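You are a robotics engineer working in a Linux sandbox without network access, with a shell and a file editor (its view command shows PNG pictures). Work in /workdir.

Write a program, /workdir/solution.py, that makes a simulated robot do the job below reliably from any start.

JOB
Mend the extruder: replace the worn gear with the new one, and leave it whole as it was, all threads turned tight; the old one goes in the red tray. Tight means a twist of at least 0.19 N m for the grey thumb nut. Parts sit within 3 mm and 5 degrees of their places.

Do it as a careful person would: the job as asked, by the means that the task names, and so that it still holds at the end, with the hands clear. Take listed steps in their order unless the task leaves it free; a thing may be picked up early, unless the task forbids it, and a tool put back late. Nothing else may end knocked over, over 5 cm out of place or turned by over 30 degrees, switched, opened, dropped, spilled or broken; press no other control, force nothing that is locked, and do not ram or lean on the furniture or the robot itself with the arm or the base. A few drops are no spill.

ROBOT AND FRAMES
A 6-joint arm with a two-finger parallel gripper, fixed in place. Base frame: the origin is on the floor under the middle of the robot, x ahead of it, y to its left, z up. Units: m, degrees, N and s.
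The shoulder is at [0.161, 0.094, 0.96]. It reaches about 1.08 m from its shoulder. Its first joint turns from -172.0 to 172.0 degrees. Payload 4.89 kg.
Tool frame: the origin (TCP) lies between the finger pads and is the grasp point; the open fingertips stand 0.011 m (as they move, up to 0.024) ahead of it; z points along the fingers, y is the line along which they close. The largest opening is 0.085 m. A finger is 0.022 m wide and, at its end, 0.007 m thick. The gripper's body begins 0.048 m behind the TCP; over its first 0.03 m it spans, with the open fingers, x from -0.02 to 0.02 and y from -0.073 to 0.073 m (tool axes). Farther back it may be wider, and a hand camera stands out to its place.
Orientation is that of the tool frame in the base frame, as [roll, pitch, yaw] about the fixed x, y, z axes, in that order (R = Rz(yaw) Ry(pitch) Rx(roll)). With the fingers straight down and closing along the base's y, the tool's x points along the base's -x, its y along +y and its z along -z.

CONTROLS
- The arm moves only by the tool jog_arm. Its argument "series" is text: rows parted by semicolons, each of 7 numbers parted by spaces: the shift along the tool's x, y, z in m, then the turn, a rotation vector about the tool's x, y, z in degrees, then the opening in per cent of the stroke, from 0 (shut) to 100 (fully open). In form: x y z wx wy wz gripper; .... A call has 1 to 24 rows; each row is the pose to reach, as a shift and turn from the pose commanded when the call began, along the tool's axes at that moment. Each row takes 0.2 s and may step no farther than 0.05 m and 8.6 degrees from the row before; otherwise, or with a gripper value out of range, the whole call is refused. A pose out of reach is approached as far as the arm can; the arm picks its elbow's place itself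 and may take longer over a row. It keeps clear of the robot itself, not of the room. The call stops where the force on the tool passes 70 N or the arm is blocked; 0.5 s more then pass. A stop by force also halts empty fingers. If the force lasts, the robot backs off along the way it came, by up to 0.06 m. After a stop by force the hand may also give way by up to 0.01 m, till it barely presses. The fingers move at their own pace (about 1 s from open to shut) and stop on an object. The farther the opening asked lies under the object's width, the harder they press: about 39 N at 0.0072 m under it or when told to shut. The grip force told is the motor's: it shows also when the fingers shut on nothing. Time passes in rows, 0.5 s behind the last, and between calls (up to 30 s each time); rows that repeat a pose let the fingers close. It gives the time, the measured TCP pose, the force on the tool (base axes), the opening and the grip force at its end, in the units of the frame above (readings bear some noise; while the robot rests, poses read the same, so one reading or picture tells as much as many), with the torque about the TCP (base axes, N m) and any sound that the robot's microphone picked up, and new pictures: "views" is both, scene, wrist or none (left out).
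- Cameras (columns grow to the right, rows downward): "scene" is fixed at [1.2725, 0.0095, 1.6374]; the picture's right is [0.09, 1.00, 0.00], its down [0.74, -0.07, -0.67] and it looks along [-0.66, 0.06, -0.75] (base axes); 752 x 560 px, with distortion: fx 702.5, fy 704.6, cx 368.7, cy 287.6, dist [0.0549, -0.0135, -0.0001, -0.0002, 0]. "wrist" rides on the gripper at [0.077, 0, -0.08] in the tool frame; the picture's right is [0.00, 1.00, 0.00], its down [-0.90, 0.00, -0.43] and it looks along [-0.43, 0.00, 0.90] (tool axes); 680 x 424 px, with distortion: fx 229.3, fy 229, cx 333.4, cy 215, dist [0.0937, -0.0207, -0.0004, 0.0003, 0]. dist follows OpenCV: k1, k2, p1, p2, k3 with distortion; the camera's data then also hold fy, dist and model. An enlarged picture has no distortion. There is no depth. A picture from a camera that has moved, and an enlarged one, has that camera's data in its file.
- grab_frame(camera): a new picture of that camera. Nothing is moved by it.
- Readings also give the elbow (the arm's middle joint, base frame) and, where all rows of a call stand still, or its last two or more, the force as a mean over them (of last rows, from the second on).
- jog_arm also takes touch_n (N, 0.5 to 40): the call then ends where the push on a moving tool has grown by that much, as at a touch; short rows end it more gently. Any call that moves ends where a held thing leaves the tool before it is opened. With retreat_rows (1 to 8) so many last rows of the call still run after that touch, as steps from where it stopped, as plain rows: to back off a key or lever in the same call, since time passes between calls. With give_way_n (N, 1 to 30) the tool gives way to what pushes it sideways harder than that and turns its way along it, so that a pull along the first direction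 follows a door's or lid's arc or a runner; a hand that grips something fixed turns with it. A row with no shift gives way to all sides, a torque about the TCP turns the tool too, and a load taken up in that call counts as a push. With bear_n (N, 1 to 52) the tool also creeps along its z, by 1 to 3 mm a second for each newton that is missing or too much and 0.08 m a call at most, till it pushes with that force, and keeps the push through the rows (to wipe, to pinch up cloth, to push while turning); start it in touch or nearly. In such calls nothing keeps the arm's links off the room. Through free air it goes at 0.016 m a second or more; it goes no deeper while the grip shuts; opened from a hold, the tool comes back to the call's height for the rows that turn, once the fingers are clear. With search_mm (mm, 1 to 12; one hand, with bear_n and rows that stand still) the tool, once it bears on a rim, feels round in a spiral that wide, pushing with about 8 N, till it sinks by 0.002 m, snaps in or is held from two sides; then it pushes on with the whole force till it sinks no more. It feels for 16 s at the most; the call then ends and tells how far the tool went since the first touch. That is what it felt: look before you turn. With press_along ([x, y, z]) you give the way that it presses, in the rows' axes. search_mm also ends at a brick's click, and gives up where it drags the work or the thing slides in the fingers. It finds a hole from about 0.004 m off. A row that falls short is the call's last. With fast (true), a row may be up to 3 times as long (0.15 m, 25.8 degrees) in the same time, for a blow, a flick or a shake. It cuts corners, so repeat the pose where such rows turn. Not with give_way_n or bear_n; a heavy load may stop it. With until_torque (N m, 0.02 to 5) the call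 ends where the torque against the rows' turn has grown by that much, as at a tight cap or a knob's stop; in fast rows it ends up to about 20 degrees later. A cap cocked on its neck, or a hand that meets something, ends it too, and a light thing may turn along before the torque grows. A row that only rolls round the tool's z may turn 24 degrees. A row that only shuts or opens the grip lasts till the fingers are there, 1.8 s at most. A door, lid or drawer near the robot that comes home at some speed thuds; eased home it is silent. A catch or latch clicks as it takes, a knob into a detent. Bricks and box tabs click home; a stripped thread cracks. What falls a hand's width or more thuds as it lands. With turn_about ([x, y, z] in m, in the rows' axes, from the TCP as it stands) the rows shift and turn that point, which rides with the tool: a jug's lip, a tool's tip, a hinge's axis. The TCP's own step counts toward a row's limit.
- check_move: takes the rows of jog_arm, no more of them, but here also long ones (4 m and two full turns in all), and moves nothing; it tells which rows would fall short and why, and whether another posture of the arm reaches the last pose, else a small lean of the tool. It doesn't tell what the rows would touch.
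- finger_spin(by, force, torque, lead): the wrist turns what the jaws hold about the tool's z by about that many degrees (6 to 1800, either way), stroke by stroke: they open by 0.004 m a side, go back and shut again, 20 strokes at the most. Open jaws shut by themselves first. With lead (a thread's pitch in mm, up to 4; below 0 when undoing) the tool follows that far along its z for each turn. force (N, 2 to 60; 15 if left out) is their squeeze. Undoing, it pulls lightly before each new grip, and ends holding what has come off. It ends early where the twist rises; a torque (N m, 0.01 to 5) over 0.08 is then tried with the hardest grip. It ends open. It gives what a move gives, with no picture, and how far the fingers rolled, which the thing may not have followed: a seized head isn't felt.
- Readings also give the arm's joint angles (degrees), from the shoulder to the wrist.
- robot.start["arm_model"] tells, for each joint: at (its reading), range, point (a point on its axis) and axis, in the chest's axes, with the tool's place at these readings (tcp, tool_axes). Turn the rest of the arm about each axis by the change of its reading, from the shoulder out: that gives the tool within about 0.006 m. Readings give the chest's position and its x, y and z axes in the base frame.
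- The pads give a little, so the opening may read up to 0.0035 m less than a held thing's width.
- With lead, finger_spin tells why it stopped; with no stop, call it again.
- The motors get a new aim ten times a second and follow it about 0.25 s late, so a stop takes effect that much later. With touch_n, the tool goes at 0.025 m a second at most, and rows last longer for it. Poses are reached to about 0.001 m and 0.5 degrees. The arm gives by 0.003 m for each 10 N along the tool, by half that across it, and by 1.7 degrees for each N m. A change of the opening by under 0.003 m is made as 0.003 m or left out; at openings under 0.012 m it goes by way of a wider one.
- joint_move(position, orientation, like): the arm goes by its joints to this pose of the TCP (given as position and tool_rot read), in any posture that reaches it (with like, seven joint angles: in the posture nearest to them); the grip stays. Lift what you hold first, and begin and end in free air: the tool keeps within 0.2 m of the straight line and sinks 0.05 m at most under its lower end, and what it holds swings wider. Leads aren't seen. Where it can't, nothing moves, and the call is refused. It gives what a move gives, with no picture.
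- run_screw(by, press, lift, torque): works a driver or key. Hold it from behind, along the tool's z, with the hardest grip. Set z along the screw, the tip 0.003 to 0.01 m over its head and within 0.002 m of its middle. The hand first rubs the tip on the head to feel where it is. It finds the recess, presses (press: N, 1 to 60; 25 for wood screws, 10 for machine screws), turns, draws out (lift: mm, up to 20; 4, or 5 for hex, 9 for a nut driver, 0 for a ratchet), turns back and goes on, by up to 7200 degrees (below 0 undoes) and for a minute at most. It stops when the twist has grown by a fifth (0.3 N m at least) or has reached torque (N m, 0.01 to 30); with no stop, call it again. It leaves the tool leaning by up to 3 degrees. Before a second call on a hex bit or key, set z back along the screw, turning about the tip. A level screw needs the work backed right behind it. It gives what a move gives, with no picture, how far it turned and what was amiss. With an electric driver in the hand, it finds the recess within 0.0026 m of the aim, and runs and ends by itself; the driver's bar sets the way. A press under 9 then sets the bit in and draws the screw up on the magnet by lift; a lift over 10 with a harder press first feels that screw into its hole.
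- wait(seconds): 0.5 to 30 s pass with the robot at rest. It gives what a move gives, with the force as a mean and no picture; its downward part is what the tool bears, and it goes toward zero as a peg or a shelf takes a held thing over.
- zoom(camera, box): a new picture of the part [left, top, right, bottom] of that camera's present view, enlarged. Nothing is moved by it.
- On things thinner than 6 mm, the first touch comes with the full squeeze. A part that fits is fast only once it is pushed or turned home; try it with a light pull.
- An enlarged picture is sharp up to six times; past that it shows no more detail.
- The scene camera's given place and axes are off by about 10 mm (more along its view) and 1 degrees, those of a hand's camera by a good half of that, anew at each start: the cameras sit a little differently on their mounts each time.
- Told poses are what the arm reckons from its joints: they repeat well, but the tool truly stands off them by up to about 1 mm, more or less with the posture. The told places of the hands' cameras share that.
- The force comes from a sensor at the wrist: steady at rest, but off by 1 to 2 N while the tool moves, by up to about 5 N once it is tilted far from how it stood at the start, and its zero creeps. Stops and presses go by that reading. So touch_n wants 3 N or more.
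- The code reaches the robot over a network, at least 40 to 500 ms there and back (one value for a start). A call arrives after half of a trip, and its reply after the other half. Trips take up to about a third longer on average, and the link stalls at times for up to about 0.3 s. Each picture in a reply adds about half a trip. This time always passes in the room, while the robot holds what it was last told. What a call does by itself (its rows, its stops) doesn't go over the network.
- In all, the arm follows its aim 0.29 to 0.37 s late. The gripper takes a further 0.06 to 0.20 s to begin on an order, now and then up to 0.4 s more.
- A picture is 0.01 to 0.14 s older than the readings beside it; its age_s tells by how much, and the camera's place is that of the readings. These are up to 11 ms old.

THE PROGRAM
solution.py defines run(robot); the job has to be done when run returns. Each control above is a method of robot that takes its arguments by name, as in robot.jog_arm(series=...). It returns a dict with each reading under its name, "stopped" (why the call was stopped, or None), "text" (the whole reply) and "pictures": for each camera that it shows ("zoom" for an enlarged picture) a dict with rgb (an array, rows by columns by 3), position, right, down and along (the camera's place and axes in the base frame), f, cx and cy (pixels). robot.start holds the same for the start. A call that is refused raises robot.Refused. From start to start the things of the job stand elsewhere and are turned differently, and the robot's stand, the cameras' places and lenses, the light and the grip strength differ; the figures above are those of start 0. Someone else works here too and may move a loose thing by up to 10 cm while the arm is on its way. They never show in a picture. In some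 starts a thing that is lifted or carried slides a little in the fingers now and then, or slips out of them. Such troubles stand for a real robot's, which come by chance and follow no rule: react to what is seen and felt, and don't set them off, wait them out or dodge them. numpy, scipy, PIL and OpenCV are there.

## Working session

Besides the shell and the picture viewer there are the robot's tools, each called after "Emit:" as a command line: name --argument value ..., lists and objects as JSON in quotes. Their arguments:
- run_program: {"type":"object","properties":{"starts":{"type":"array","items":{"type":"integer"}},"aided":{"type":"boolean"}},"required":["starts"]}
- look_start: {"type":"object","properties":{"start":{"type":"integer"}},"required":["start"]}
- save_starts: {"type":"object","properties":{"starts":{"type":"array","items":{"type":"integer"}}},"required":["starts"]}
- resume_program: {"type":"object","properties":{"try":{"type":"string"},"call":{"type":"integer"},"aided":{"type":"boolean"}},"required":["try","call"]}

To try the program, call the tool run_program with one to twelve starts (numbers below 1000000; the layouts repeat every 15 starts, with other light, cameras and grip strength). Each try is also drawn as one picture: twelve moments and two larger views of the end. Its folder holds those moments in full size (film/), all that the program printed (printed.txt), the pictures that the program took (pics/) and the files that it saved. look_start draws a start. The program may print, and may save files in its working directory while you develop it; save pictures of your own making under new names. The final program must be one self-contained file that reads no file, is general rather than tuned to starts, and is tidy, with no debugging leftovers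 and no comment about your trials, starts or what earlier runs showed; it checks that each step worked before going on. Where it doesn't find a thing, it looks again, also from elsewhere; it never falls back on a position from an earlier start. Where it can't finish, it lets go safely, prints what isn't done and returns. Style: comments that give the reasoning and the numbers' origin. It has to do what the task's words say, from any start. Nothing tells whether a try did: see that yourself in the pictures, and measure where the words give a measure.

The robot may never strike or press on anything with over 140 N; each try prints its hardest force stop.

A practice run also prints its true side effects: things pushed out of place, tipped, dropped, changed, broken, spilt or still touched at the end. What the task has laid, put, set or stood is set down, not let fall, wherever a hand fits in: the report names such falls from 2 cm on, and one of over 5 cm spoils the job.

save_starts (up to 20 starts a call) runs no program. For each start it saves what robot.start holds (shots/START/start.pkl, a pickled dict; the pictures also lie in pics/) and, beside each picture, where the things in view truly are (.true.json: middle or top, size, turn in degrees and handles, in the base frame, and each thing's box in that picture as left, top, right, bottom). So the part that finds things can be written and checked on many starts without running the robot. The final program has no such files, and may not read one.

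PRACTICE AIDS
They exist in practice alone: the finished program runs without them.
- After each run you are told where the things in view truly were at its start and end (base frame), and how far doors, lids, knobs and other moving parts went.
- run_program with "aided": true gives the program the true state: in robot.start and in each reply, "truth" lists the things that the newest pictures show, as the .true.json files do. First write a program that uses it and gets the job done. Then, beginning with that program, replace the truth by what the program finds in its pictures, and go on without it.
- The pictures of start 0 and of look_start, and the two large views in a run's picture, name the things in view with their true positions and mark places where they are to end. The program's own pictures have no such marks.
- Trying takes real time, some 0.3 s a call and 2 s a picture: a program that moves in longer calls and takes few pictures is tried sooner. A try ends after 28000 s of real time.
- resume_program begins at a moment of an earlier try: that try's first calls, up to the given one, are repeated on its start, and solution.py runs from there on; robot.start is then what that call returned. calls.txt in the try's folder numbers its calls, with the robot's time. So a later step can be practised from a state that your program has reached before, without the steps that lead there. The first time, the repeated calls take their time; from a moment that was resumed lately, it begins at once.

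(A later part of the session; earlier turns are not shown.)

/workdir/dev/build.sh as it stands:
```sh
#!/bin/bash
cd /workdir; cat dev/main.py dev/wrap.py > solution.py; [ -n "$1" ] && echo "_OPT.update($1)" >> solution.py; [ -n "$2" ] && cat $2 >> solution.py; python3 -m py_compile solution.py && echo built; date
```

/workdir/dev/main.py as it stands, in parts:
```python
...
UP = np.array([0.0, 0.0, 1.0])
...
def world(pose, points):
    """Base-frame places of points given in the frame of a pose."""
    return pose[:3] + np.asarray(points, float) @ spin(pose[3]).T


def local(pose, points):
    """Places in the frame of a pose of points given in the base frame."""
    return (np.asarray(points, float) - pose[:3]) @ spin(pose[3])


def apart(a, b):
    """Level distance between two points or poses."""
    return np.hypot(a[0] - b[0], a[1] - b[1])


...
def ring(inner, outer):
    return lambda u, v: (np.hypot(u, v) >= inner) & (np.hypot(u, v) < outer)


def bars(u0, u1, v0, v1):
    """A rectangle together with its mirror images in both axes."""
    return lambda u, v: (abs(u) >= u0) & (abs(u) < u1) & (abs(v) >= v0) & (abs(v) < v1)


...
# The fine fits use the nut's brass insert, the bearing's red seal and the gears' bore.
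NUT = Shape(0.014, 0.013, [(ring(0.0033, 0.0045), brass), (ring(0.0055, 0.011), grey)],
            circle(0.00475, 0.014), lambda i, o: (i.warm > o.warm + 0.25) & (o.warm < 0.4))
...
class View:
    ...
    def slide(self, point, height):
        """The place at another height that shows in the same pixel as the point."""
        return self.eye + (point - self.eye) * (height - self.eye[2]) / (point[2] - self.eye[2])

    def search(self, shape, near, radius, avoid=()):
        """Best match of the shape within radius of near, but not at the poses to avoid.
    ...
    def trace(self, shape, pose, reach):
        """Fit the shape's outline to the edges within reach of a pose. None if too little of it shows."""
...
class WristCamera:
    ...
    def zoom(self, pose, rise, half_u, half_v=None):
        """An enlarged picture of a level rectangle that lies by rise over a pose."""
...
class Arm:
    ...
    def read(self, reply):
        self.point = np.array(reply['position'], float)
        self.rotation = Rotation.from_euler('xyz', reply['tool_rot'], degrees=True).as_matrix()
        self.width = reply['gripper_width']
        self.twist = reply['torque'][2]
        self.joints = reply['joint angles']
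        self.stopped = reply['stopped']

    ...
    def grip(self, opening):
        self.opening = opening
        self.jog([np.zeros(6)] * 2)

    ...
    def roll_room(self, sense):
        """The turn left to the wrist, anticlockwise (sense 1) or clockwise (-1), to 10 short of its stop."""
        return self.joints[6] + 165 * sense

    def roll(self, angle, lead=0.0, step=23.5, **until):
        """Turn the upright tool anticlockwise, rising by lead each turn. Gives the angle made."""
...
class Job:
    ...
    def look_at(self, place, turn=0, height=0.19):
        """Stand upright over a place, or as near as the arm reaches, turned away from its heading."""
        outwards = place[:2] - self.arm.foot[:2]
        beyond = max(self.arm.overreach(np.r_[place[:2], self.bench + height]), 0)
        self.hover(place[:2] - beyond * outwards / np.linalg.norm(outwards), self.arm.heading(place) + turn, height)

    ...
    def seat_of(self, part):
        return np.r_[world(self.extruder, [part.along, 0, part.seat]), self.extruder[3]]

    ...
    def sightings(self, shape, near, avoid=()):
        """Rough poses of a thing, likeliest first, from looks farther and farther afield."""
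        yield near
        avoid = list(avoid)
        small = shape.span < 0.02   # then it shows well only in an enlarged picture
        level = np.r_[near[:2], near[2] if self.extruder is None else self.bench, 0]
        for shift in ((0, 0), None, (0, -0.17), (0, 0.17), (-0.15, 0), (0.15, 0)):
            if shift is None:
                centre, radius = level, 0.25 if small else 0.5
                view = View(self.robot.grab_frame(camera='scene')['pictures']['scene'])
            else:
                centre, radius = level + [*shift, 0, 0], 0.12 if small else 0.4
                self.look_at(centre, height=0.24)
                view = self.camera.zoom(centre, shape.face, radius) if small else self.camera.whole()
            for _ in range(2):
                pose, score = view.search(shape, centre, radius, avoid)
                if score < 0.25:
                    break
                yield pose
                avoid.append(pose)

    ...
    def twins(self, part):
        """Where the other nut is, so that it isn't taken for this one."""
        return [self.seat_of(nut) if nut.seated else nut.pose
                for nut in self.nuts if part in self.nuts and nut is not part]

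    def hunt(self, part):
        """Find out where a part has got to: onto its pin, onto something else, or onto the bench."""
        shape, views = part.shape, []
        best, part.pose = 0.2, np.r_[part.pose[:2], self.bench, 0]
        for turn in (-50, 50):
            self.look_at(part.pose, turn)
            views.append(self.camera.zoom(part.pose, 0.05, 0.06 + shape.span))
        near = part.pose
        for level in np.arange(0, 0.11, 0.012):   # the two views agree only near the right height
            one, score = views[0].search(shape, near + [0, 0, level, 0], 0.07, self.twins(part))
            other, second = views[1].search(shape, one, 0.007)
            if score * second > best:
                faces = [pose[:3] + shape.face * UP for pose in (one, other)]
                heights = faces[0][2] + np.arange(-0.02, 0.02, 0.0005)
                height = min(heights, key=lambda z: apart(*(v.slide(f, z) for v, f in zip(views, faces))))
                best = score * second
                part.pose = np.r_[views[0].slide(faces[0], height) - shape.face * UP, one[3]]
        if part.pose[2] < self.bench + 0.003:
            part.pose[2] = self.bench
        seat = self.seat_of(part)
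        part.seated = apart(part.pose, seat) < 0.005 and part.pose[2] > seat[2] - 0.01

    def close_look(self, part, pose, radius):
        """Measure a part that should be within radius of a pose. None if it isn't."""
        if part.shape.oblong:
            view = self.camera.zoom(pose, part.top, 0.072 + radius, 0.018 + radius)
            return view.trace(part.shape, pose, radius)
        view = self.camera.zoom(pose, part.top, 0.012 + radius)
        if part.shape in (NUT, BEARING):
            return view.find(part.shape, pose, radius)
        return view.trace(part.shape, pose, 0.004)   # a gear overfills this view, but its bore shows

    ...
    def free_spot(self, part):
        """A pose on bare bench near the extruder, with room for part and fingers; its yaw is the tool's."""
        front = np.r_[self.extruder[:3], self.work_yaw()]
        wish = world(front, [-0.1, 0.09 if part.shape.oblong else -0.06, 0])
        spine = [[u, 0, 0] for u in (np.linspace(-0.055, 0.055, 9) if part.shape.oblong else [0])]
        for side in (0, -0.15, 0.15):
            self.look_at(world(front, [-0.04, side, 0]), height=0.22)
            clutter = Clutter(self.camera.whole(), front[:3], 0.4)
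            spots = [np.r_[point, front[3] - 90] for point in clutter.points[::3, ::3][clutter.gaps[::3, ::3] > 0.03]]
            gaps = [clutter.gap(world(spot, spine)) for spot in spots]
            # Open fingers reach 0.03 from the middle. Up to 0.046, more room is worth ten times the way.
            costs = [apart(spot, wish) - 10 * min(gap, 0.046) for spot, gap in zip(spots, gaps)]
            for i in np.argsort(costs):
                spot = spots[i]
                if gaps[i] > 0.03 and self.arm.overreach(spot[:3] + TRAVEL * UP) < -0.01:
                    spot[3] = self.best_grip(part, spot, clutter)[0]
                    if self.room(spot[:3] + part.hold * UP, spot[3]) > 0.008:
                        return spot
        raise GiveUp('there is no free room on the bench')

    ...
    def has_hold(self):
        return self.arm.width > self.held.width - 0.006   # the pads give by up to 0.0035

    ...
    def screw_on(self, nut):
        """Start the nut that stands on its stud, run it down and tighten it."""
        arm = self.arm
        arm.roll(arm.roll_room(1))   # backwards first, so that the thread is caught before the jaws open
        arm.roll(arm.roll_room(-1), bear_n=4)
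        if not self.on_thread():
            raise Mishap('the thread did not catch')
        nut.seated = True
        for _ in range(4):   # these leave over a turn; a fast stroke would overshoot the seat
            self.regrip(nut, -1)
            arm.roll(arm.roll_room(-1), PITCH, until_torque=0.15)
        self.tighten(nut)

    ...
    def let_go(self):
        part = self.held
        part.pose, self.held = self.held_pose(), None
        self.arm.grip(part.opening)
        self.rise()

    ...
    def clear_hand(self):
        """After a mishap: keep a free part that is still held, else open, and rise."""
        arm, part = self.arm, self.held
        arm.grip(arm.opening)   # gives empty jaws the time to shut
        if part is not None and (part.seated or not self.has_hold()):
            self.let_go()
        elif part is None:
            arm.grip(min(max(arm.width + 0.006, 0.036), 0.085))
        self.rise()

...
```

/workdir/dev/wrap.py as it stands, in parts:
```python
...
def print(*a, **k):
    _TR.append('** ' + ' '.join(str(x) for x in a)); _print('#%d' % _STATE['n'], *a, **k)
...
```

```bash
cd /workdir && grep -v 'stops so far: 1, the hardest at 70 N$' runs/014_start130/trace.txt | sed -n 362,470p | cut -c1-180 | grep -v '0.0070 ->'; ls runs/014_start130/pics | sed -n '50,120p' | tr '\n' ' '
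```

```text
 > hunt second thumb nut  [#320 t=584]
  < search NUT [0.8173 0.1026 0.8004 0.0000] 0.0700 ([0.7202 -0.0086 0.8004 -0.7003]) -> ([0.7936 0.1049 0.8004 0.0000],0.5423) pic#322
  < search NUT [0.8173 0.1026 0.8124 0.0000] 0.0700 ([0.7202 -0.0086 0.8004 -0.7003]) -> ([0.7924 0.1069 0.8124 0.0000],0.5323) pic#322
  < search NUT [0.8173 0.1026 0.8244 0.0000] 0.0700 ([0.7202 -0.0086 0.8004 -0.7003]) -> ([0.7908 0.1094 0.8244 0.0000],0.5423) pic#322
  < search NUT [0.8173 0.1026 0.8364 0.0000] 0.0700 ([0.7202 -0.0086 0.8004 -0.7003]) -> ([0.7896 0.1118 0.8364 0.0000],0.5504) pic#322
  < search NUT [0.8173 0.1026 0.8484 0.0000] 0.0700 ([0.7202 -0.0086 0.8004 -0.7003]) -> ([0.7883 0.1138 0.8484 0.0000],0.5369) pic#322
  < search NUT [0.8173 0.1026 0.8604 0.0000] 0.0700 ([0.7202 -0.0086 0.8004 -0.7003]) -> ([0.7871 0.1163 0.8604 0.0000],0.5317) pic#322
  < search NUT [0.8173 0.1026 0.8724 0.0000] 0.0700 ([0.7202 -0.0086 0.8004 -0.7003]) -> ([0.7855 0.1187 0.8724 0.0000],0.5405) pic#322
  < search NUT [0.8173 0.1026 0.8844 0.0000] 0.0700 ([0.7202 -0.0086 0.8004 -0.7003]) -> ([0.7843 0.1211 0.8844 0.0000],0.5450) pic#322
  < search NUT [0.8173 0.1026 0.8964 0.0000] 0.0700 ([0.7202 -0.0086 0.8004 -0.7003]) -> ([0.7831 0.1232 0.8964 0.0000],0.5409) pic#322
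  < search NUT [0.8173 0.1026 0.9084 0.0000] 0.0700 ([0.7202 -0.0086 0.8004 -0.7003]) -> ([0.7818 0.1256 0.9084 0.0000],0.5351) pic#322
 < hunt  -> None pose=[0.8173 0.1026 0.8004 0.0000] seated=False
 > fit second thumb nut  [#324 t=591]
  > take second thumb nut  [#324 t=591]
   > pick_up second thumb nut  [#324 t=591]
    > locate second thumb nut NUT [0.8173 0.1026 0.8004 0.0000] ([0.7202 -0.0086 0.8004 -0.7003])  [#324 t=591]
     < search NUT [0.8173 0.1026 0.8004 0.0000] 0.0500 ([0.7202 -0.0086 0.8004 -0.7003]) -> ([0.7978 0.1155 0.8004 0.0000],0.5461) pic#326
     < trace NUT [0.7978 0.1155 0.8004 0.0000] 0.0023 -> None q=(19, 7.2, -0.01) pic#326
     < search NUT [0.8173 0.1026 0.8004 0.0000] 0.0500 ([0.7202 -0.0086 0.8004 -0.7003]) -> ([0.7893 0.0676 0.8004 0.0000],0.3204) pic#328
     < search NUT [0.8173 0.1026 0.8004 0.0000] 0.1200 ([0.7202 -0.0086 0.8004 -0.7003]) -> ([0.7960 0.1146 0.8004 0.0000],0.5357) pic#330
     < search NUT [0.7960 0.1146 0.8004 0.0000] 0.0500 ([0.7202 -0.0086 0.8004 -0.7003]) -> ([0.8009 0.1138 0.8004 0.0000],0.5461) pic#332
     < trace NUT [0.8009 0.1138 0.8004 0.0000] 0.0023 -> None q=(17, 7.1, -0.0) pic#332
     < search NUT [0.7960 0.1146 0.8004 0.0000] 0.0500 ([0.7202 -0.0086 0.8004 -0.7003]) -> ([0.7932 0.1235 0.8004 0.0000],0.3973) pic#334
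     < search NUT [0.8173 0.1026 0.8004 0.0000] 0.1200 ([0.7202 -0.0086 0.8004 -0.7003],[0.7960 0.1146 0.8004 0.0000]) -> ([0.8184 0.1158 0.8004 0.0000],0.3440) pic#330
     < search NUT [0.8184 0.1158 0.8004 0.0000] 0.0500 ([0.7202 -0.0086 0.8004 -0.7003]) -> ([0.7976 0.1134 0.8004 0.0000],0.5461) pic#336
     < trace NUT [0.7976 0.1134 0.8004 0.0000] 0.0023 -> None q=(17, 7.1, -0.0) pic#336
     < search NUT [0.8184 0.1158 0.8004 0.0000] 0.0500 ([0.7202 -0.0086 0.8004 -0.7003]) -> ([0.7891 0.1235 0.8004 0.0000],0.4251) pic#338
     < trace NUT [0.7891 0.1235 0.8004 0.0000] 0.0023 -> None q=(16, 7.1, -0.0) pic#338
     < search NUT [0.8173 0.1026 0.8004 0.0000] 0.2500 ([0.7202 -0.0086 0.8004 -0.7003],[0.7960 0.1146 0.8004 0.0000],[0.8184 0.1158 0.8004 0.0000]) -> ([0.7497 0.2223 0.8004 0.000
     < search NUT [0.7497 0.2223 0.8004 0.0000] 0.0500 ([0.7202 -0.0086 0.8004 -0.7003]) -> ([0.7066 0.2348 0.8004 0.0000],0.6590) pic#341
     < trace NUT [0.7066 0.2348 0.8004 0.0000] 0.0023 -> None q=(17, 6.9, 0.33) pic#341
     < search NUT [0.7497 0.2223 0.8004 0.0000] 0.0500 ([0.7202 -0.0086 0.8004 -0.7003]) -> ([0.7099 0.2316 0.8004 0.0000],0.6573) pic#343
     < trace NUT [0.7099 0.2316 0.8004 0.0000] 0.0023 -> None q=(17, 6.9, 0.33) pic#343
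     < search NUT [0.8173 0.1026 0.8004 0.0000] 0.2500 ([0.7202 -0.0086 0.8004 -0.7003],[0.7960 0.1146 0.8004 0.0000],[0.8184 0.1158 0.8004 0.0000],[0.7497 0.2223 0.8004 0.0000]) -
     < search NUT [0.7197 0.2881 0.8004 0.0000] 0.0500 ([0.7202 -0.0086 0.8004 -0.7003]) -> ([0.7046 0.3006 0.8004 0.0000],0.6578) pic#345
     < trace NUT [0.7046 0.3006 0.8004 0.0000] 0.0023 -> None q=(17, 6.9, 0.33) pic#345
     < search NUT [0.7197 0.2881 0.8004 0.0000] 0.0500 ([0.7202 -0.0086 0.8004 -0.7003]) -> ([0.7351 0.2982 0.8004 0.0000],0.6440) pic#347
     < trace NUT [0.7351 0.2982 0.8004 0.0000] 0.0023 -> None q=(17, 6.9, 0.32) pic#347
     < search NUT [0.8173 -0.0674 0.8004 0.0000] 0.1200 ([0.7202 -0.0086 0.8004 -0.7003],[0.7960 0.1146 0.8004 0.0000],[0.8184 0.1158 0.8004 0.0000],[0.7497 0.2223 0.8004 0.0000],[
     < search NUT [0.7956 -0.0062 0.8004 0.0000] 0.0500 ([0.7202 -0.0086 0.8004 -0.7003]) -> ([0.8013 -0.0140 0.8004 0.0000],0.5461) pic#351
     < trace NUT [0.8013 -0.0140 0.8004 0.0000] 0.0023 -> None q=(16, 7.1, 0.0) pic#351
     < search NUT [0.7956 -0.0062 0.8004 0.0000] 0.0500 ([0.7202 -0.0086 0.8004 -0.7003]) -> ([0.7952 -0.0022 0.8004 0.0000],0.4635) pic#353
     < trace NUT [0.7952 -0.0022 0.8004 0.0000] 0.0023 -> None q=(14, 6.0, -0.03) pic#353
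     < search NUT [0.8173 -0.0674 0.8004 0.0000] 0.1200 ([0.7202 -0.0086 0.8004 -0.7003],[0.7960 0.1146 0.8004 0.0000],[0.8184 0.1158 0.8004 0.0000],[0.7497 0.2223 0.8004 0.0000],[
     < search NUT [0.8237 -0.0079 0.8004 0.0000] 0.0500 ([0.7202 -0.0086 0.8004 -0.7003]) -> ([0.7968 -0.0140 0.8004 0.0000],0.5426) pic#355
     < trace NUT [0.7968 -0.0140 0.8004 0.0000] 0.0023 -> None q=(17, 7.1, -0.0) pic#355
     < search NUT [0.8237 -0.0079 0.8004 0.0000] 0.0500 ([0.7202 -0.0086 0.8004 -0.7003]) -> ([0.7907 -0.0022 0.8004 0.0000],0.5213) pic#357
     < trace NUT [0.7907 -0.0022 0.8004 0.0000] 0.0023 -> None q=(15, 7.0, -0.0) pic#357
     < search NUT [0.8173 0.2726 0.8004 0.0000] 0.1200 (..7) -> ([0.7371 0.2375 0.8004 0.0000],0.6492) pic#359
     < search NUT [0.7371 0.2375 0.8004 0.0000] 0.0500 ([0.7202 -0.0086 0.8004 -0.7003]) -> ([0.7062 0.2354 0.8004 0.0000],0.6480) pic#361
     < trace NUT [0.7062 0.2354 0.8004 0.0000] 0.0023 -> None q=(17, 6.9, 0.31) pic#361
     < search NUT [0.7371 0.2375 0.8004 0.0000] 0.0500 ([0.7202 -0.0086 0.8004 -0.7003]) -> ([0.7091 0.2330 0.8004 0.0000],0.6532) pic#363
     < trace NUT [0.7091 0.2330 0.8004 0.0000] 0.0023 -> None q=(17, 6.9, 0.33) pic#363
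     < search NUT [0.8173 0.2726 0.8004 0.0000] 0.1200 (..8) -> ([0.7099 0.2371 0.8004 0.0000],0.6515) pic#359
     < search NUT [0.7099 0.2371 0.8004 0.0000] 0.0500 ([0.7202 -0.0086 0.8004 -0.7003]) -> ([0.7050 0.2354 0.8004 0.0000],0.6607) pic#365
     < trace NUT [0.7050 0.2354 0.8004 0.0000] 0.0023 -> None q=(17, 6.9, 0.33) pic#365
     < search NUT [0.7099 0.2371 0.8004 0.0000] 0.0500 ([0.7202 -0.0086 0.8004 -0.7003]) -> ([0.7078 0.2330 0.8004 0.0000],0.6463) pic#367
     < trace NUT [0.7078 0.2330 0.8004 0.0000] 0.0023 -> None q=(17, 6.9, 0.33) pic#367
     < search NUT [0.6673 0.1026 0.8004 0.0000] 0.1200 (..9) -> ([0.6834 0.0659 0.8004 0.0000],1.0000) pic#369
     < search NUT [0.6834 0.0659 0.8004 0.0000] 0.0500 ([0.7202 -0.0086 0.8004 -0.7003]) -> ([0.6834 0.0658 0.8004 0.0000],1.0000) pic#371
     < trace NUT [0.6834 0.0658 0.8004 0.0000] 0.0023 -> [0.6836 0.0658 0.8004 0.0000] q=(48, 24.0, -0.01) pic#371
    < locate  -> ([0.6836 0.0658 0.8004 0.0000],view)
    < best_grip second thumb nut [0.6836 0.0658 0.8004 0.0000] view -> (6.0118,0)
    > close_look second thumb nut [0.6836 0.0658 0.8004 0.0000] 0.0080  [#373 t=669]
     < search NUT [0.6836 0.0658 0.8004 0.0000] 0.0080 () -> ([0.6841 0.0659 0.8004 0.0000],0.9884) pic#374
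     < trace NUT [0.6841 0.0659 0.8004 0.0000] 0.0023 -> [0.6842 0.0661 0.8004 -0.0000] q=(48, 24.0, 0.02) pic#374
    < close_look  -> [0.6842 0.0661 0.8004 -0.0000]
    > close_on second thumb nut 6.0118 0.0000 0  [#374 t=669]
     < settle [0.6842 0.0661 0.8424] 6.0118 0.0000 -> None miss=[0.3339 -0.2525 0.3264]
     < feel 0.8264 4 -> False p=[0.6842 0.0659 0.8263] tw=0.00 w=0.0381 j6=-12 
    > close_look second thumb nut [0.6842 0.0661 0.8004 -0.0000] 0.0040  [#377 t=675]
     < search NUT [0.6842 0.0661 0.8004 -0.0000] 0.0040 () -> ([0.6838 0.0661 0.8004 0.0000],0.9942) pic#378
     < trace NUT [0.6838 0.0661 0.8004 0.0000] 0.0023 -> [0.6837 0.0660 0.8004 -0.0000] q=(48, 24.0, 0.02) pic#378
    < close_look  -> [0.6837 0.0660 0.8004 -0.0000]
  > close_look second thumb nut [0.8200 0.1047 0.9345 -5.8003] 0.0040  [#380 t=679]
   < search NUT [0.8200 0.1047 0.9345 -5.8003] 0.0040 () -> ([0.8201 0.1048 0.9345 0.0000],0.9942) pic#381
   < trace NUT [0.8201 0.1048 0.9345 0.0000] 0.0023 -> [0.8200 0.1047 0.9345 0.0000] q=(48, 24.0, 0.02) pic#381
  < close_look  -> [0.8200 0.1047 0.9345 0.0000]
  > sight_extruder   [#381 t=679]
   < trace DECK [0.8202 0.0502 0.8004 -89.8666] 0.0040 -> [0.8204 0.0501 0.8004 -89.8531] q=(46, 11.7, 0.21) pic#382
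  > thread_on second thumb nut [0.8207 0.1039 0.9213] 0.1334  [#382 t=679]
   < settle [0.8207 0.1039 0.9333] 0.1334 0.0000 -> None miss=[0.3352 0.5696 -0.7000]
   < feel 0.9173 5 -> True p=[0.8206 0.1044 0.9278] tw=-0.01 w=0.0255 j6=-2 stopped in row 6: the force on the tool changed by
  < thread_on  -> True
  > screw_on second thumb nut  [#389 t=688]
   < roll 162.5000 -> 162.5000 p=[0.8208 0.1042 0.9274] tw=-0.26 w=0.0260 j6=-165 
   < roll -330.1000 -> -330.1000 p=[0.8207 0.1046 0.9266] tw=0.02 w=0.0255 j6=165 
   > on_thread   [#391 t=695]
   < on_thread  -> True
   < roll 329.9000 -> 329.9000 p=[0.8207 0.1047 0.9264] tw=0.00 w=0.0384 j6=-165 
   < roll -330.0000 0.0010 -> -330.0000 p=[0.8207 0.1045 0.9257] tw=0.02 w=0.0255 j6=165 
   < roll 329.9000 -> 329.9000 p=[0.8208 0.1044 0.9259] tw=0.00 w=0.0384 j6=-165 
   < roll -330.0000 0.0010 -> -330.0000 p=[0.8208 0.1046 0.9251] tw=0.01 w=0.0255 j6=165 
   < roll 329.9000 -> 329.9000 p=[0.8208 0.1045 0.9249] tw=-0.01 w=0.0384 j6=-165 
   < roll -329.9000 0.0010 -> -329.9000 p=[0.8209 0.1046 0.9242] tw=0.02 w=0.0255 j6=165 
   < roll 330.0000 -> 330.0000 p=[0.8210 0.1046 0.9241] tw=-0.01 w=0.0384 j6=-165 
   < roll -330.1000 0.0010 -> -330.1000 p=[0.8208 0.1046 0.9229] tw=0.02 w=0.0255 j6=165 
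   > tighten second thumb nut  [#408 t=744]
    < roll 329.8000 -> 329.8000 p=[0.8207 0.1045 0.9227] tw=0.00 w=0.0384 j6=-165 
213_zoom.png 215_zoom.json 215_zoom.png 234_zoom.json 234_zoom.png 236_zoom.json 236_zoom.png 240_zoom.json 240_zoom.png 248_zoom.json 248_zoom.png 251_zoom.json 251_zoom.png 252_zoom.json 252_zoom.png 267_zoom.json 267_zoom.png 269_zoom.json 269_zoom.png 273_zoom.json 273_zoom.png 281_zoom.json 281_zoom.png 284_zoom.json 284_zoom.png 285_zoom.json 285_zoom.png 294_zoom.json 294_zoom.png 296_zoom.json 296_zoom.png 298_zoom.json 298_zoom.png 310_zoom.json 310_zoom.png 311_zoom.json 311_zoom.png 322_zoom.json 322_zoom.png 324_zoom.json 324_zoom.png 327_zoom.json 327_zoom.png 336_zoom.json 336_zoom.png 340_zoom.json 340_zoom.png 341_zoom.json 341_zoom.png 352_zoom.json 352_zoom.png 354_zoom.json 354_zoom.png 357_zoom.json 357_zoom.png 361_zoom.json 361_zoom.png 367_zoom.json 367_zoom.png 370_zoom.json 370_zoom.png 372_zoom.json 372_zoom.png 374_zoom.json 374_zoom.png 376_zoom.json 376_zoom.png 378_zoom.json 378_zoom.png 380_zoom.json 380_zoom.png 
```

```bash
cd /workdir && for d in runs/014_*; do grep -A1 '> screw_on' $d/trace.txt | grep '< roll' | sed 's/.*p=/p=/' | tr '\n' ' '; echo; done; grep -A22 '> unscrew' runs/014_start120/trace.txt | grep -v 'roll -3' | cut -c1-120 | head -20; grep -A30 '> screw_on' runs/014_start120/trace.txt | cut -c1-150 | head -32
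```

```text
p=[0.8200 0.1037 0.9275] tw=-0.47 w=0.0260 j6=-164  p=[0.8229 -0.0045 0.9271] tw=-0.36 w=0.0260 j6=-165  
p=[0.9216 0.0037 0.9275] tw=-0.65 w=0.0255 j6=-164  p=[0.9205 -0.1035 0.9281] tw=-0.57 w=0.0255 j6=-165  
p=[0.7686 0.1047 0.9266] tw=-0.45 w=0.0257 j6=-164  p=[0.7709 -0.0037 0.9266] tw=-0.34 w=0.0259 j6=-165  
p=[0.8205 -0.0461 0.9275] tw=-0.19 w=0.0256 j6=-165  p=[0.8223 -0.1539 0.9276] tw=-0.43 w=0.0252 j6=-165  
p=[0.8694 0.0542 0.9278] tw=-0.31 w=0.0255 j6=-165  p=[0.8711 -0.0538 0.9289] tw=-0.45 w=0.0259 j6=-165  
p=[0.8196 0.0048 0.9270] tw=-0.37 w=0.0252 j6=-165  p=[0.8213 -0.1034 0.9277] tw=-0.53 w=0.0257 j6=-165  
p=[0.8208 0.0540 0.9278] tw=-0.24 w=0.0257 j6=-165  p=[0.8200 -0.0534 0.9273] tw=-0.44 w=0.0261 j6=-165  
p=[0.8711 0.1033 0.9270] tw=-0.19 w=0.0252 j6=-165  p=[0.8715 -0.0043 0.9273] tw=-0.30 w=0.0261 j6=-165  
p=[0.8207 0.0044 0.9263] tw=-0.36 w=0.0259 j6=-165  p=[0.8200 -0.1028 0.9279] tw=-0.45 w=0.0259 j6=-164  
p=[0.9202 0.1048 0.9289] tw=-0.19 w=0.0257 j6=-165  p=[0.9216 -0.0035 0.9293] tw=-0.33 w=0.0259 j6=-165  

p=[0.9203 0.0538 0.9279] tw=-0.19 w=0.0257 j6=-165  p=[0.9212 -0.0539 0.9275] tw=-0.38 w=0.0260 j6=-165  
    > unscrew first thumb nut  [#49 t=71]
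     < roll 154.5000 0.0010 -> 154.5000 p=[0.8192 -0.0040 0.9217] tw=-0.02 w=0.0260 j6=-165 
     < roll 329.8000 0.0010 -> 329.8000 p=[0.8202 -0.0043 0.9226] tw=-0.04 w=0.0260 j6=-165 
     < roll 329.9000 0.0010 -> 329.9000 p=[0.8207 -0.0045 0.9236] tw=-0.02 w=0.0260 j6=-165 
     < roll 330.1000 0.0010 -> 330.1000 p=[0.8205 -0.0044 0.9245] tw=-0.03 w=0.0260 j6=-165 
     < roll 329.9000 0.0010 -> 329.9000 p=[0.8203 -0.0045 0.9254] tw=-0.02 w=0.0260 j6=-165 
     < roll 329.8000 0.0010 -> 329.8000 p=[0.8205 -0.0047 0.9264] tw=-0.02 w=0.0260 j6=-165 
     > on_thread   [#70 t=128]
     < on_thread  -> True
     < roll 329.9000 0.0010 -> 329.9000 p=[0.8203 -0.0046 0.9275] tw=-0.02 w=0.0260 j6=-165 
     > on_thread   [#75 t=140]
     < on_thread  -> True
     < roll 329.9000 0.0010 -> 329.9000 p=[0.8202 -0.0045 0.9283] tw=0.01 w=0.0260 j6=-165 
     > on_thread   [#80 t=153]
     < on_thread  -> False
   < feel 0.9341 8 -> False p=[0.8203 -0.0046 0.9343] tw=-0.01 w=0.0260 j6=-165 
--
    > unscrew second thumb nut  [#99 t=181]
     < roll 162.6000 0.0010 -> 162.6000 p=[0.8200 0.1037 0.9212] tw=-0.01 w=0.0260 j6=-165 
     < roll 330.1000 0.0010 -> 330.1000 p=[0.8201 0.1035 0.9222] tw=-0.03 w=0.0260 j6=-165 
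  > screw_on second thumb nut  [#268 t=474]
   < roll 162.6000 -> 162.6000 p=[0.8200 0.1037 0.9275] tw=-0.47 w=0.0260 j6=-164 
   < roll -329.5000 -> -329.5000 p=[0.8199 0.1043 0.9266] tw=0.01 w=0.0260 j6=164 
   > on_thread   [#270 t=481]
   < on_thread  -> True
   < roll 329.0000 -> 329.0000 p=[0.8199 0.1042 0.9264] tw=0.02 w=0.0375 j6=-165 
   < roll -330.1000 0.0010 -> -330.1000 p=[0.8200 0.1044 0.9258] tw=0.02 w=0.0260 j6=165 
   < roll 329.9000 -> 329.9000 p=[0.8200 0.1043 0.9256] tw=0.00 w=0.0375 j6=-165 
   < roll -329.7000 0.0010 -> -329.7000 p=[0.8199 0.1043 0.9248] tw=0.04 w=0.0260 j6=165 
   < roll 330.0000 -> 330.0000 p=[0.8200 0.1043 0.9247] tw=0.00 w=0.0375 j6=-165 
   < roll -330.0000 0.0010 -> -330.0000 p=[0.8198 0.1043 0.9241] tw=0.04 w=0.0260 j6=165 
   < roll 330.2000 -> 330.2000 p=[0.8199 0.1043 0.9240] tw=0.01 w=0.0375 j6=-165 
   < roll -330.4000 0.0010 -> -330.4000 p=[0.8200 0.1043 0.9232] tw=0.03 w=0.0260 j6=165 
   > tighten second thumb nut  [#287 t=526]
    < roll 330.2000 -> 330.2000 p=[0.8199 0.1042 0.9229] tw=0.02 w=0.0375 j6=-165 
    < roll -330.1000 0.0010 -> -144.0000 p=[0.8190 0.1040 0.9225] tw=0.04 w=0.0260 j6=-21 
    < roll -186.0000 0.0010 -> -144.0000 p=[0.8198 0.1045 0.9220] tw=0.03 w=0.0260 j6=123 
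    < roll -42.3000 0.0010 -> -42.3000 p=[0.8201 0.1044 0.9219] tw=0.04 w=0.0260 j6=165 
    < roll 330.0000 -> 330.0000 p=[0.8200 0.1044 0.9217] tw=0.00 w=0.0375 j6=-165 
    < roll -329.8000 0.0010 -> -144.0000 p=[0.8196 0.1042 0.9215] tw=0.02 w=0.0255 j6=-21 
   !! #299 stopped in row 8: the torque grew by the amount asked; the commanded pose is now the measured one
    < roll -185.7000 0.0010 -> -38.3536 p=[0.8194 0.1043 0.9218] tw=-0.10 w=0.0255 j6=18 stopped in row 8: the torque grew by the amount as
    < roll -6.0000 0.0010 -> -6.0000 p=[0.8195 0.1043 0.9218] tw=0.17 w=0.0255 j6=23 
    < roll -6.0000 0.0010 -> -6.0000 p=[0.8195 0.1043 0.9218] tw=0.20 w=0.0255 j6=29 
    < roll -6.0000 0.0010 -> -6.0000 p=[0.8195 0.1044 0.9217] tw=0.25 w=0.0255 j6=35 
    < roll -3.6364 0.0010 -> -3.6364 p=[0.8195 0.1044 0.9217] tw=0.29 w=0.0252 j6=39 
    < roll -3.0000 0.0010 -> -3.0000 p=[0.8195 0.1044 0.9217] tw=0.34 w=0.0252 j6=42 
    < roll -3.0000 0.0010 -> -3.0000 p=[0.8195 0.1044 0.9217] tw=0.37 w=0.0252 j6=45 
  > let_go   [#305 t=572]
> carry_out fit first thumb nut  [#307 t=575]
 > fit first thumb nut  [#307 t=575]
--
```

```bash
cd /workdir && cat > dev/pins.py <<'E'
import sys,re,glob
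import numpy as np
from collections import defaultdict
S=defaultdict(list)
def vec(s): return np.array([float(v) for v in s.split()])
for n in sys.argv[1:]:
  for d in sorted(glob.glob('runs/%s_*'%n)):
    T=open(d+'/trace.txt').read().split('\n'); cur=None
    for l in T:
        m=re.search(r'> thread_on (.*?) \[(.*?)\]',l)
        if m: cur=m.group(1).split()[-1]; home=vec(m.group(2)); tries=[]; fresh=False
        if cur and '< settle' in l: fresh=True; st=vec(re.search(r'settle \[(.*?)\]',l).group(1))+vec(re.search(r'miss=\[(.*?)\]',l).group(1))/1000
        if cur and '< feel' in l and fresh:
            p=vec(re.search(r'p=\[(.*?)\]',l).group(1)); tries.append(np.r_[(st-home)[:2],(p-home)]*1000); fresh=False
        if cur and '< thread_on' in l:
            S[cur].append((d[5:],tries)); cur=None
for k,v in S.items():
    print(k, 'tries', [len(t) for _,t in v])
    for d,t in v:
        if len(t)>1: print('   ',d,' | '.join('%.1f %.1f > %.1f %.1f z%.1f'%tuple(x) for x in t))
    a=np.array([t[-1] for _,t in v]); print('  success: start',a[:,:2].mean(0).round(2),a[:,:2].std(0).round(2),'end',a[:,2:4].mean(0).round(2),a[:,2:4].std(0).round(2))
E
python3 dev/pins.py 013 014; python3 -c "
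import json,glob
f=sorted(glob.glob('shots/0/*/*.true.json')+glob.glob('shots/0/*.true.json')+glob.glob('pics/*.true.json'))[0]
print(f, open(f).read()[:700])"
```

```text
gear tries [1, 1, 1, 1, 1, 1, 1, 1, 1, 2, 1, 1]
    014_start129 -0.3 0.4 > -1.1 -0.3 z34.5 | -0.3 0.2 > -1.1 -0.2 z8.6
  success: start [-0.01  0.28] [0.32 0.36] end [-0.13 -0.11] [0.46 0.3 ]
bearing tries [1, 1, 1, 1, 1, 6, 1, 2, 1, 1, 1, 1]
    014_start125 -0.3 0.4 > -0.4 -0.2 z12.3 | -0.2 0.9 > -0.5 0.1 z12.5 | 0.7 0.0 > 0.2 -0.3 z12.6 | -0.6 -0.2 > -0.6 -0.6 z4.7 | 0.4 1.4 > 0.4 1.5 z13.3 | -0.9 -0.6 > -0.7 -0.5 z-0.3
    014_start127 0.4 -0.4 > -0.1 -0.3 z12.3 | 0.2 -0.3 > 0.0 -0.2 z0.0
  success: start [0.03 0.19] [0.4  0.37] end [-0.09  0.01] [0.31 0.33]
bridge tries [1, 1, 1, 1, 1, 1, 1, 1, 1, 1, 1, 1]
  success: start [0.14 0.37] [0.37 0.4 ] end [0.18 0.12] [0.3  0.33]
nut tries [1, 1, 1, 1, 1, 1, 1, 1, 1, 1, 1, 1, 1, 1, 1, 1, 1, 1, 1, 2, 1, 1, 1, 1]
    014_start129 0.6 0.6 > 0.6 0.6 z7.8 | 1.2 0.0 > 0.9 -0.9 z6.9
  success: start [0.23 0.18] [0.47 0.35] end [-0.07 -0.07] [0.4  0.35]
shots/0/pics/000_scene.true.json {"time_s": 0.0, "things": [{"name": "new gear", "centre": [0.785, -0.1, 0.811], "size": [0.057, 0.057, 0.022], "yaw": -34.0, "tilt": 0, "foot_top_z": [0.8, 0.822], "box": [231, 413, 276, 455]}, {"name": "blue bridge", "centre": [0.82, 0.05, 0.891], "size": [0.136, 0.028, 0.008], "yaw": -90.0, "tilt": 0, "foot_top_z": [0.887, 0.895], "box": [313, 396, 429, 429]}, {"name": "grey thumb nut", "centre": [0.82, 0.104, 0.902], "size": [0.026, 0.026, 0.014], "yaw": -90.0, "tilt": 0, "foot_top_z": [0.895, 0.909], "box": [405, 392, 427, 417]}, {"name": "grey thumb nut", "centre": [0.82, -0.004, 0.902], "size": [0.026, 0.026, 0.014], "yaw": -90.0, "tilt": 0, "foot_top_z": [0.895, 0.909],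 "box": [313, 3
```

View /workdir/runs/014_start125/film.png

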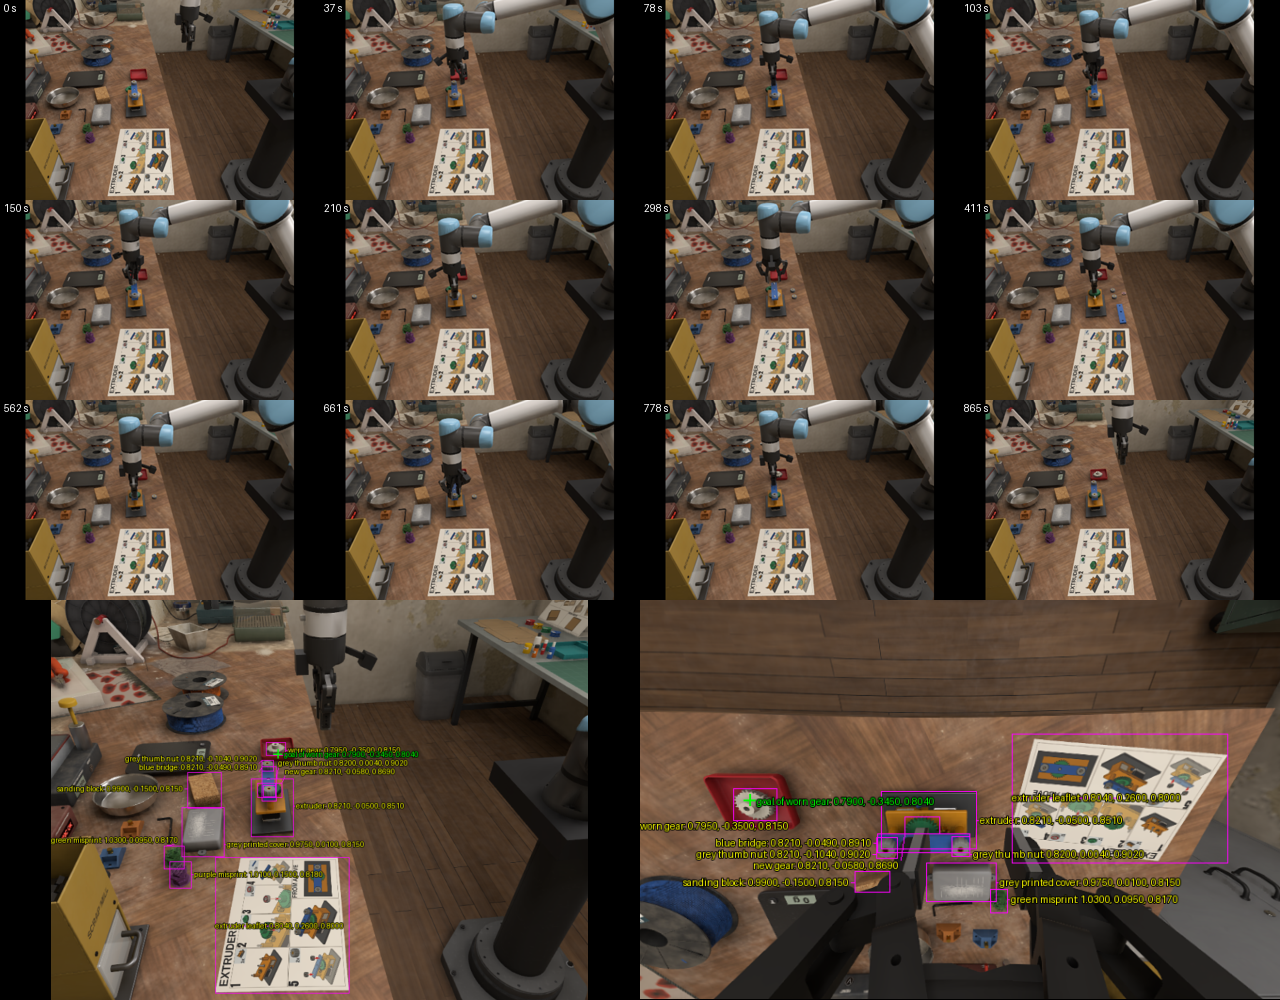

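```bash
cd /workdir && for d in runs/014_*; do echo -n "${d:9} ext "; grep -m1 '< trace DECK' $d/trace.txt | sed 's/.*-> \[//' | cut -c1-14 | tr '\n' ' '; grep '< free_spot' $d/trace.txt | sed 's/.*-> \[//' | awk '{printf "(%.3f %.3f) ", $1, $2}'; echo; done
```

```text
start120 ext 0.8200 0.0499  (0.720 -0.008) (0.672 0.022) (0.702 0.106) (0.678 -0.050) 
start121 ext 0.9206 -0.0498 (0.820 -0.108) (0.779 -0.150) (0.808 0.048) (0.767 -0.084) 
start122 ext 0.7696 0.0501  (0.670 -0.008) (0.670 -0.068) (0.622 0.076) (0.681 0.046) 
start123 ext 0.8202 -0.1003 (0.720 -0.158) (0.702 -0.104) (0.660 -0.206) (0.738 -0.218) 
start124 ext 0.8699 -0.0001 (0.770 -0.058) (0.722 -0.022) (0.716 0.123) (0.776 0.003) 
start125 ext 0.8210 -0.0501 (0.720 -0.108) (0.721 -0.168) (0.703 0.024) (0.666 -0.138) 
start126 ext 0.8204 0.0003  (0.720 -0.058) (0.702 -0.004) (0.654 0.044) (0.690 -0.112) 
start127 ext 0.8703 0.0497  (0.770 -0.008) (0.740 0.040) (0.746 0.154) (0.734 -0.056) 
start128 ext 0.8198 -0.0501 (0.720 -0.108) (0.678 -0.066) (0.665 -0.192) (0.726 -0.030) 
start129 ext 0.9207 0.0503  (0.820 -0.008) (0.761 -0.008) (0.802 0.107) (0.766 -0.068) 
start130 ext 0.8200 0.0503  (0.720 -0.008) (0.708 0.046) (0.660 0.118) (0.678 -0.050) 
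start133 ext 0.9201 -0.0004 (0.820 -0.059) (0.802 -0.004) (0.760 0.043) (0.802 -0.118) 
```

```bash
cd /workdir && cp dev/main.py dev/main_v3.py && python3 - <<'E'
s=open('dev/main.py').read()
def rep(a,b):
    global s
    assert s.count(a)==1,(s.count(a),a)
    s=s.replace(a,b)
rep('''def bars(u0, u1, v0, v1):''','''def quarters(inner, outer):
    """A ring in four patches: each has to fit, which the corner of some larger thing won't."""
    return [lambda u, v, a=a, b=b: ring(inner, outer)(u, v) & (a * u > 0) & (b * v > 0)
            for a in (-1, 1) for b in (-1, 1)]


def bars(u0, u1, v0, v1):''')
rep('''[(ring(0.0033, 0.0045), brass), (ring(0.0055, 0.011), grey)],''','''[(ring(0.0033, 0.0045), brass)] + [(patch, grey) for patch in quarters(0.0055, 0.011)],''')
rep('''        arm.roll(arm.roll_room(1))   # backwards first, so that the thread is caught before the jaws open
        arm.roll(arm.roll_room(-1), bear_n=4)
''','''        arm.roll(arm.roll_room(-1), bear_n=4)
''')
rep('''        for _ in range(4):   # these leave over a turn; a fast stroke would overshoot the seat''','''        for _ in range(5):   # these leave about a turn; a fast stroke would overshoot the seat''')
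rep('''        for shift in ((0, 0), None, (0, -0.17), (0, 0.17), (-0.15, 0), (0.15, 0)):
            if shift is None:''','''        tiles = sorted(itertools.product((0, -0.16, 0.16), repeat=2), key=np.linalg.norm)
        for shift in (tiles[0], None, *tiles[1:]):
            if shift is None:''')
a=s.index('    def hunt(self, part):'); b=s.index('    def close_look(')
s=s[:a]+'''    def triangulate(self, part, near):
        """The pose of a part within 0.08 of a place, at whatever height it lies. None if it isn't there."""
        shape, near = part.shape, np.r_[near[:2], self.bench, 0]
        views, best, found = [], 0.2, None
        for turn in (-50, 50):
            self.look_at(near, turn)
            views.append(self.camera.zoom(near, 0.05, 0.07 + shape.span))
        for level in np.arange(0, 0.11, 0.012):   # the two views agree only near the right height
            one, score = views[0].search(shape, near + [0, 0, level, 0], 0.08, self.twins(part))
            other, second = views[1].search(shape, one, 0.007)
            if score * second > best:
                faces = [pose[:3] + shape.face * UP for pose in (one, other)]
                heights = faces[0][2] + np.arange(-0.02, 0.02, 0.0005)
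                height = min(heights, key=lambda z: apart(*(v.slide(f, z) for v, f in zip(views, faces))))
                best, found = score * second, np.r_[views[0].slide(faces[0], height) - shape.face * UP, one[3]]
        return found

    def hunt(self, part):
        """Find out where a part has got to: onto its pin, onto something else, or onto the bench.

        It is sought under the hand, where it last stood, and on the extruder. Anywhere else it
        would lie on the bench, where locate finds it.
        """
        places = [self.arm.aim, part.pose, self.extruder]
        fresh = [place for i, place in enumerate(places) if all(apart(place, other) > 0.03 for other in places[:i])]
        poses = (self.triangulate(part, place) for place in fresh)
        part.pose = next((pose for pose in poses if pose is not None), np.r_[part.pose[:2], self.bench, 0])
        if part.pose[2] < self.bench + 0.003:
            part.pose[2] = self.bench
        seat = self.seat_of(part)
        part.seated = apart(part.pose, seat) < 0.005 and part.pose[2] > seat[2] - 0.01

'''+s[b:]
rep('''        if part is not None and (part.seated or not self.has_hold()):
            self.let_go()
        elif part is None:
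            arm.grip(min(max(arm.width + 0.006, 0.036), 0.085))
''','''        if part is None or part.seated or not self.has_hold():
            self.held = None
            arm.grip(min(max(arm.width + 0.012, 0.036), 0.085))
''')
rep('''        wish = world(front, [-0.1, 0.09 if part.shape.oblong else -0.06, 0])
''','''        wish = np.array([-0.1, 0.08 if part.shape.oblong else -0.06, 0])
''')
rep('''            # Open fingers reach 0.03 from the middle. Up to 0.046, more room is worth ten times the way.
            costs = [apart(spot, wish) - 10 * min(gap, 0.046) for spot, gap in zip(spots, gaps)]
''','''            # Open fingers reach 0.03 from the middle. Up to 0.046, more room is worth ten times the way.
            # A row along the extruder keeps the parts back from the bench's edge.
            costs = [np.linalg.norm((local(front, spot[:3]) - wish) * [4, 1, 0]) - 10 * min(gap, 0.046)
                     for spot, gap in zip(spots, gaps)]
''')
open('dev/main.py','w').write(s)
E
cat dev/wide.py; cat dev/retrace.py
```

```text
import sys,pickle,glob,re
sys.path.insert(0,'dev')
from ov import *
np.set_printoptions(precision=3,suppress=True,linewidth=200)
for d in sorted(glob.glob('runs/%s_*'%sys.argv[1])):
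    run=d[5:]; log=pickle.load(open(d+'/log.pkl','rb'))
    T=open(d+'/trace.txt').read()
    err=np.array([float(x) for x in re.findall(r'err=\[(.*?)\]',T)[-1].split()])/[1e3,1e3,1e3,57.3,57.3,57.3]
    cs=[c for c in log['calls'] if c['name']=='grab_frame' and c['args']['camera']=='wrist']
    out=''
    for c in cs:
        tr=[t for t in c['reply']['truth'] if 'nut' in t['name'] and t['centre'][2]<0.82]
        if len(tr)<2: continue
        p=load(run,c['n']); ax=camera_axes(p)
        v=View(p,np.array(p['position'])+ax@err[:3],ax@Rotation.from_rotvec(err[3:]).as_matrix())
        for t in tr:
            q=np.r_[t['centre'][:2],0.8,0]
            pose,s=v.search(NUT,q,0.01); out+=' %.2f'%s
        pose,s=v.search(NUT,q,0.25); out+=' wide %.2f d=%.3f;'%(s,min(np.linalg.norm(pose[:2]-t['centre'][:2]) for t in tr))
        pose,s=v.search(BEARING,q,0.25); out+=' (bear false %.2f)'%s
        break
    print(run,out)
"""re-run the trace calls of runs with the present main.py"""
import sys,pickle
sys.path.insert(0,'dev')
from ov import *
np.set_printoptions(precision=4,suppress=True,linewidth=200)
want=sys.argv[1].split(',')
for run in sys.argv[2:]:
    log=pickle.load(open(f'runs/{run}/log.pkl','rb'))
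    for e in log['vision']:
        if e['fn']!='trace' or e['shape'] not in want: continue
        v=View(load(run,e['call']),e['eye'],e['axes'])
        p=v.trace(getattr(main,e['shape']),*e['args'])
        print(run,e['call'],e['shape'],'from',e['args'][0],'old',e['out'],'new',p,v.quality)
```

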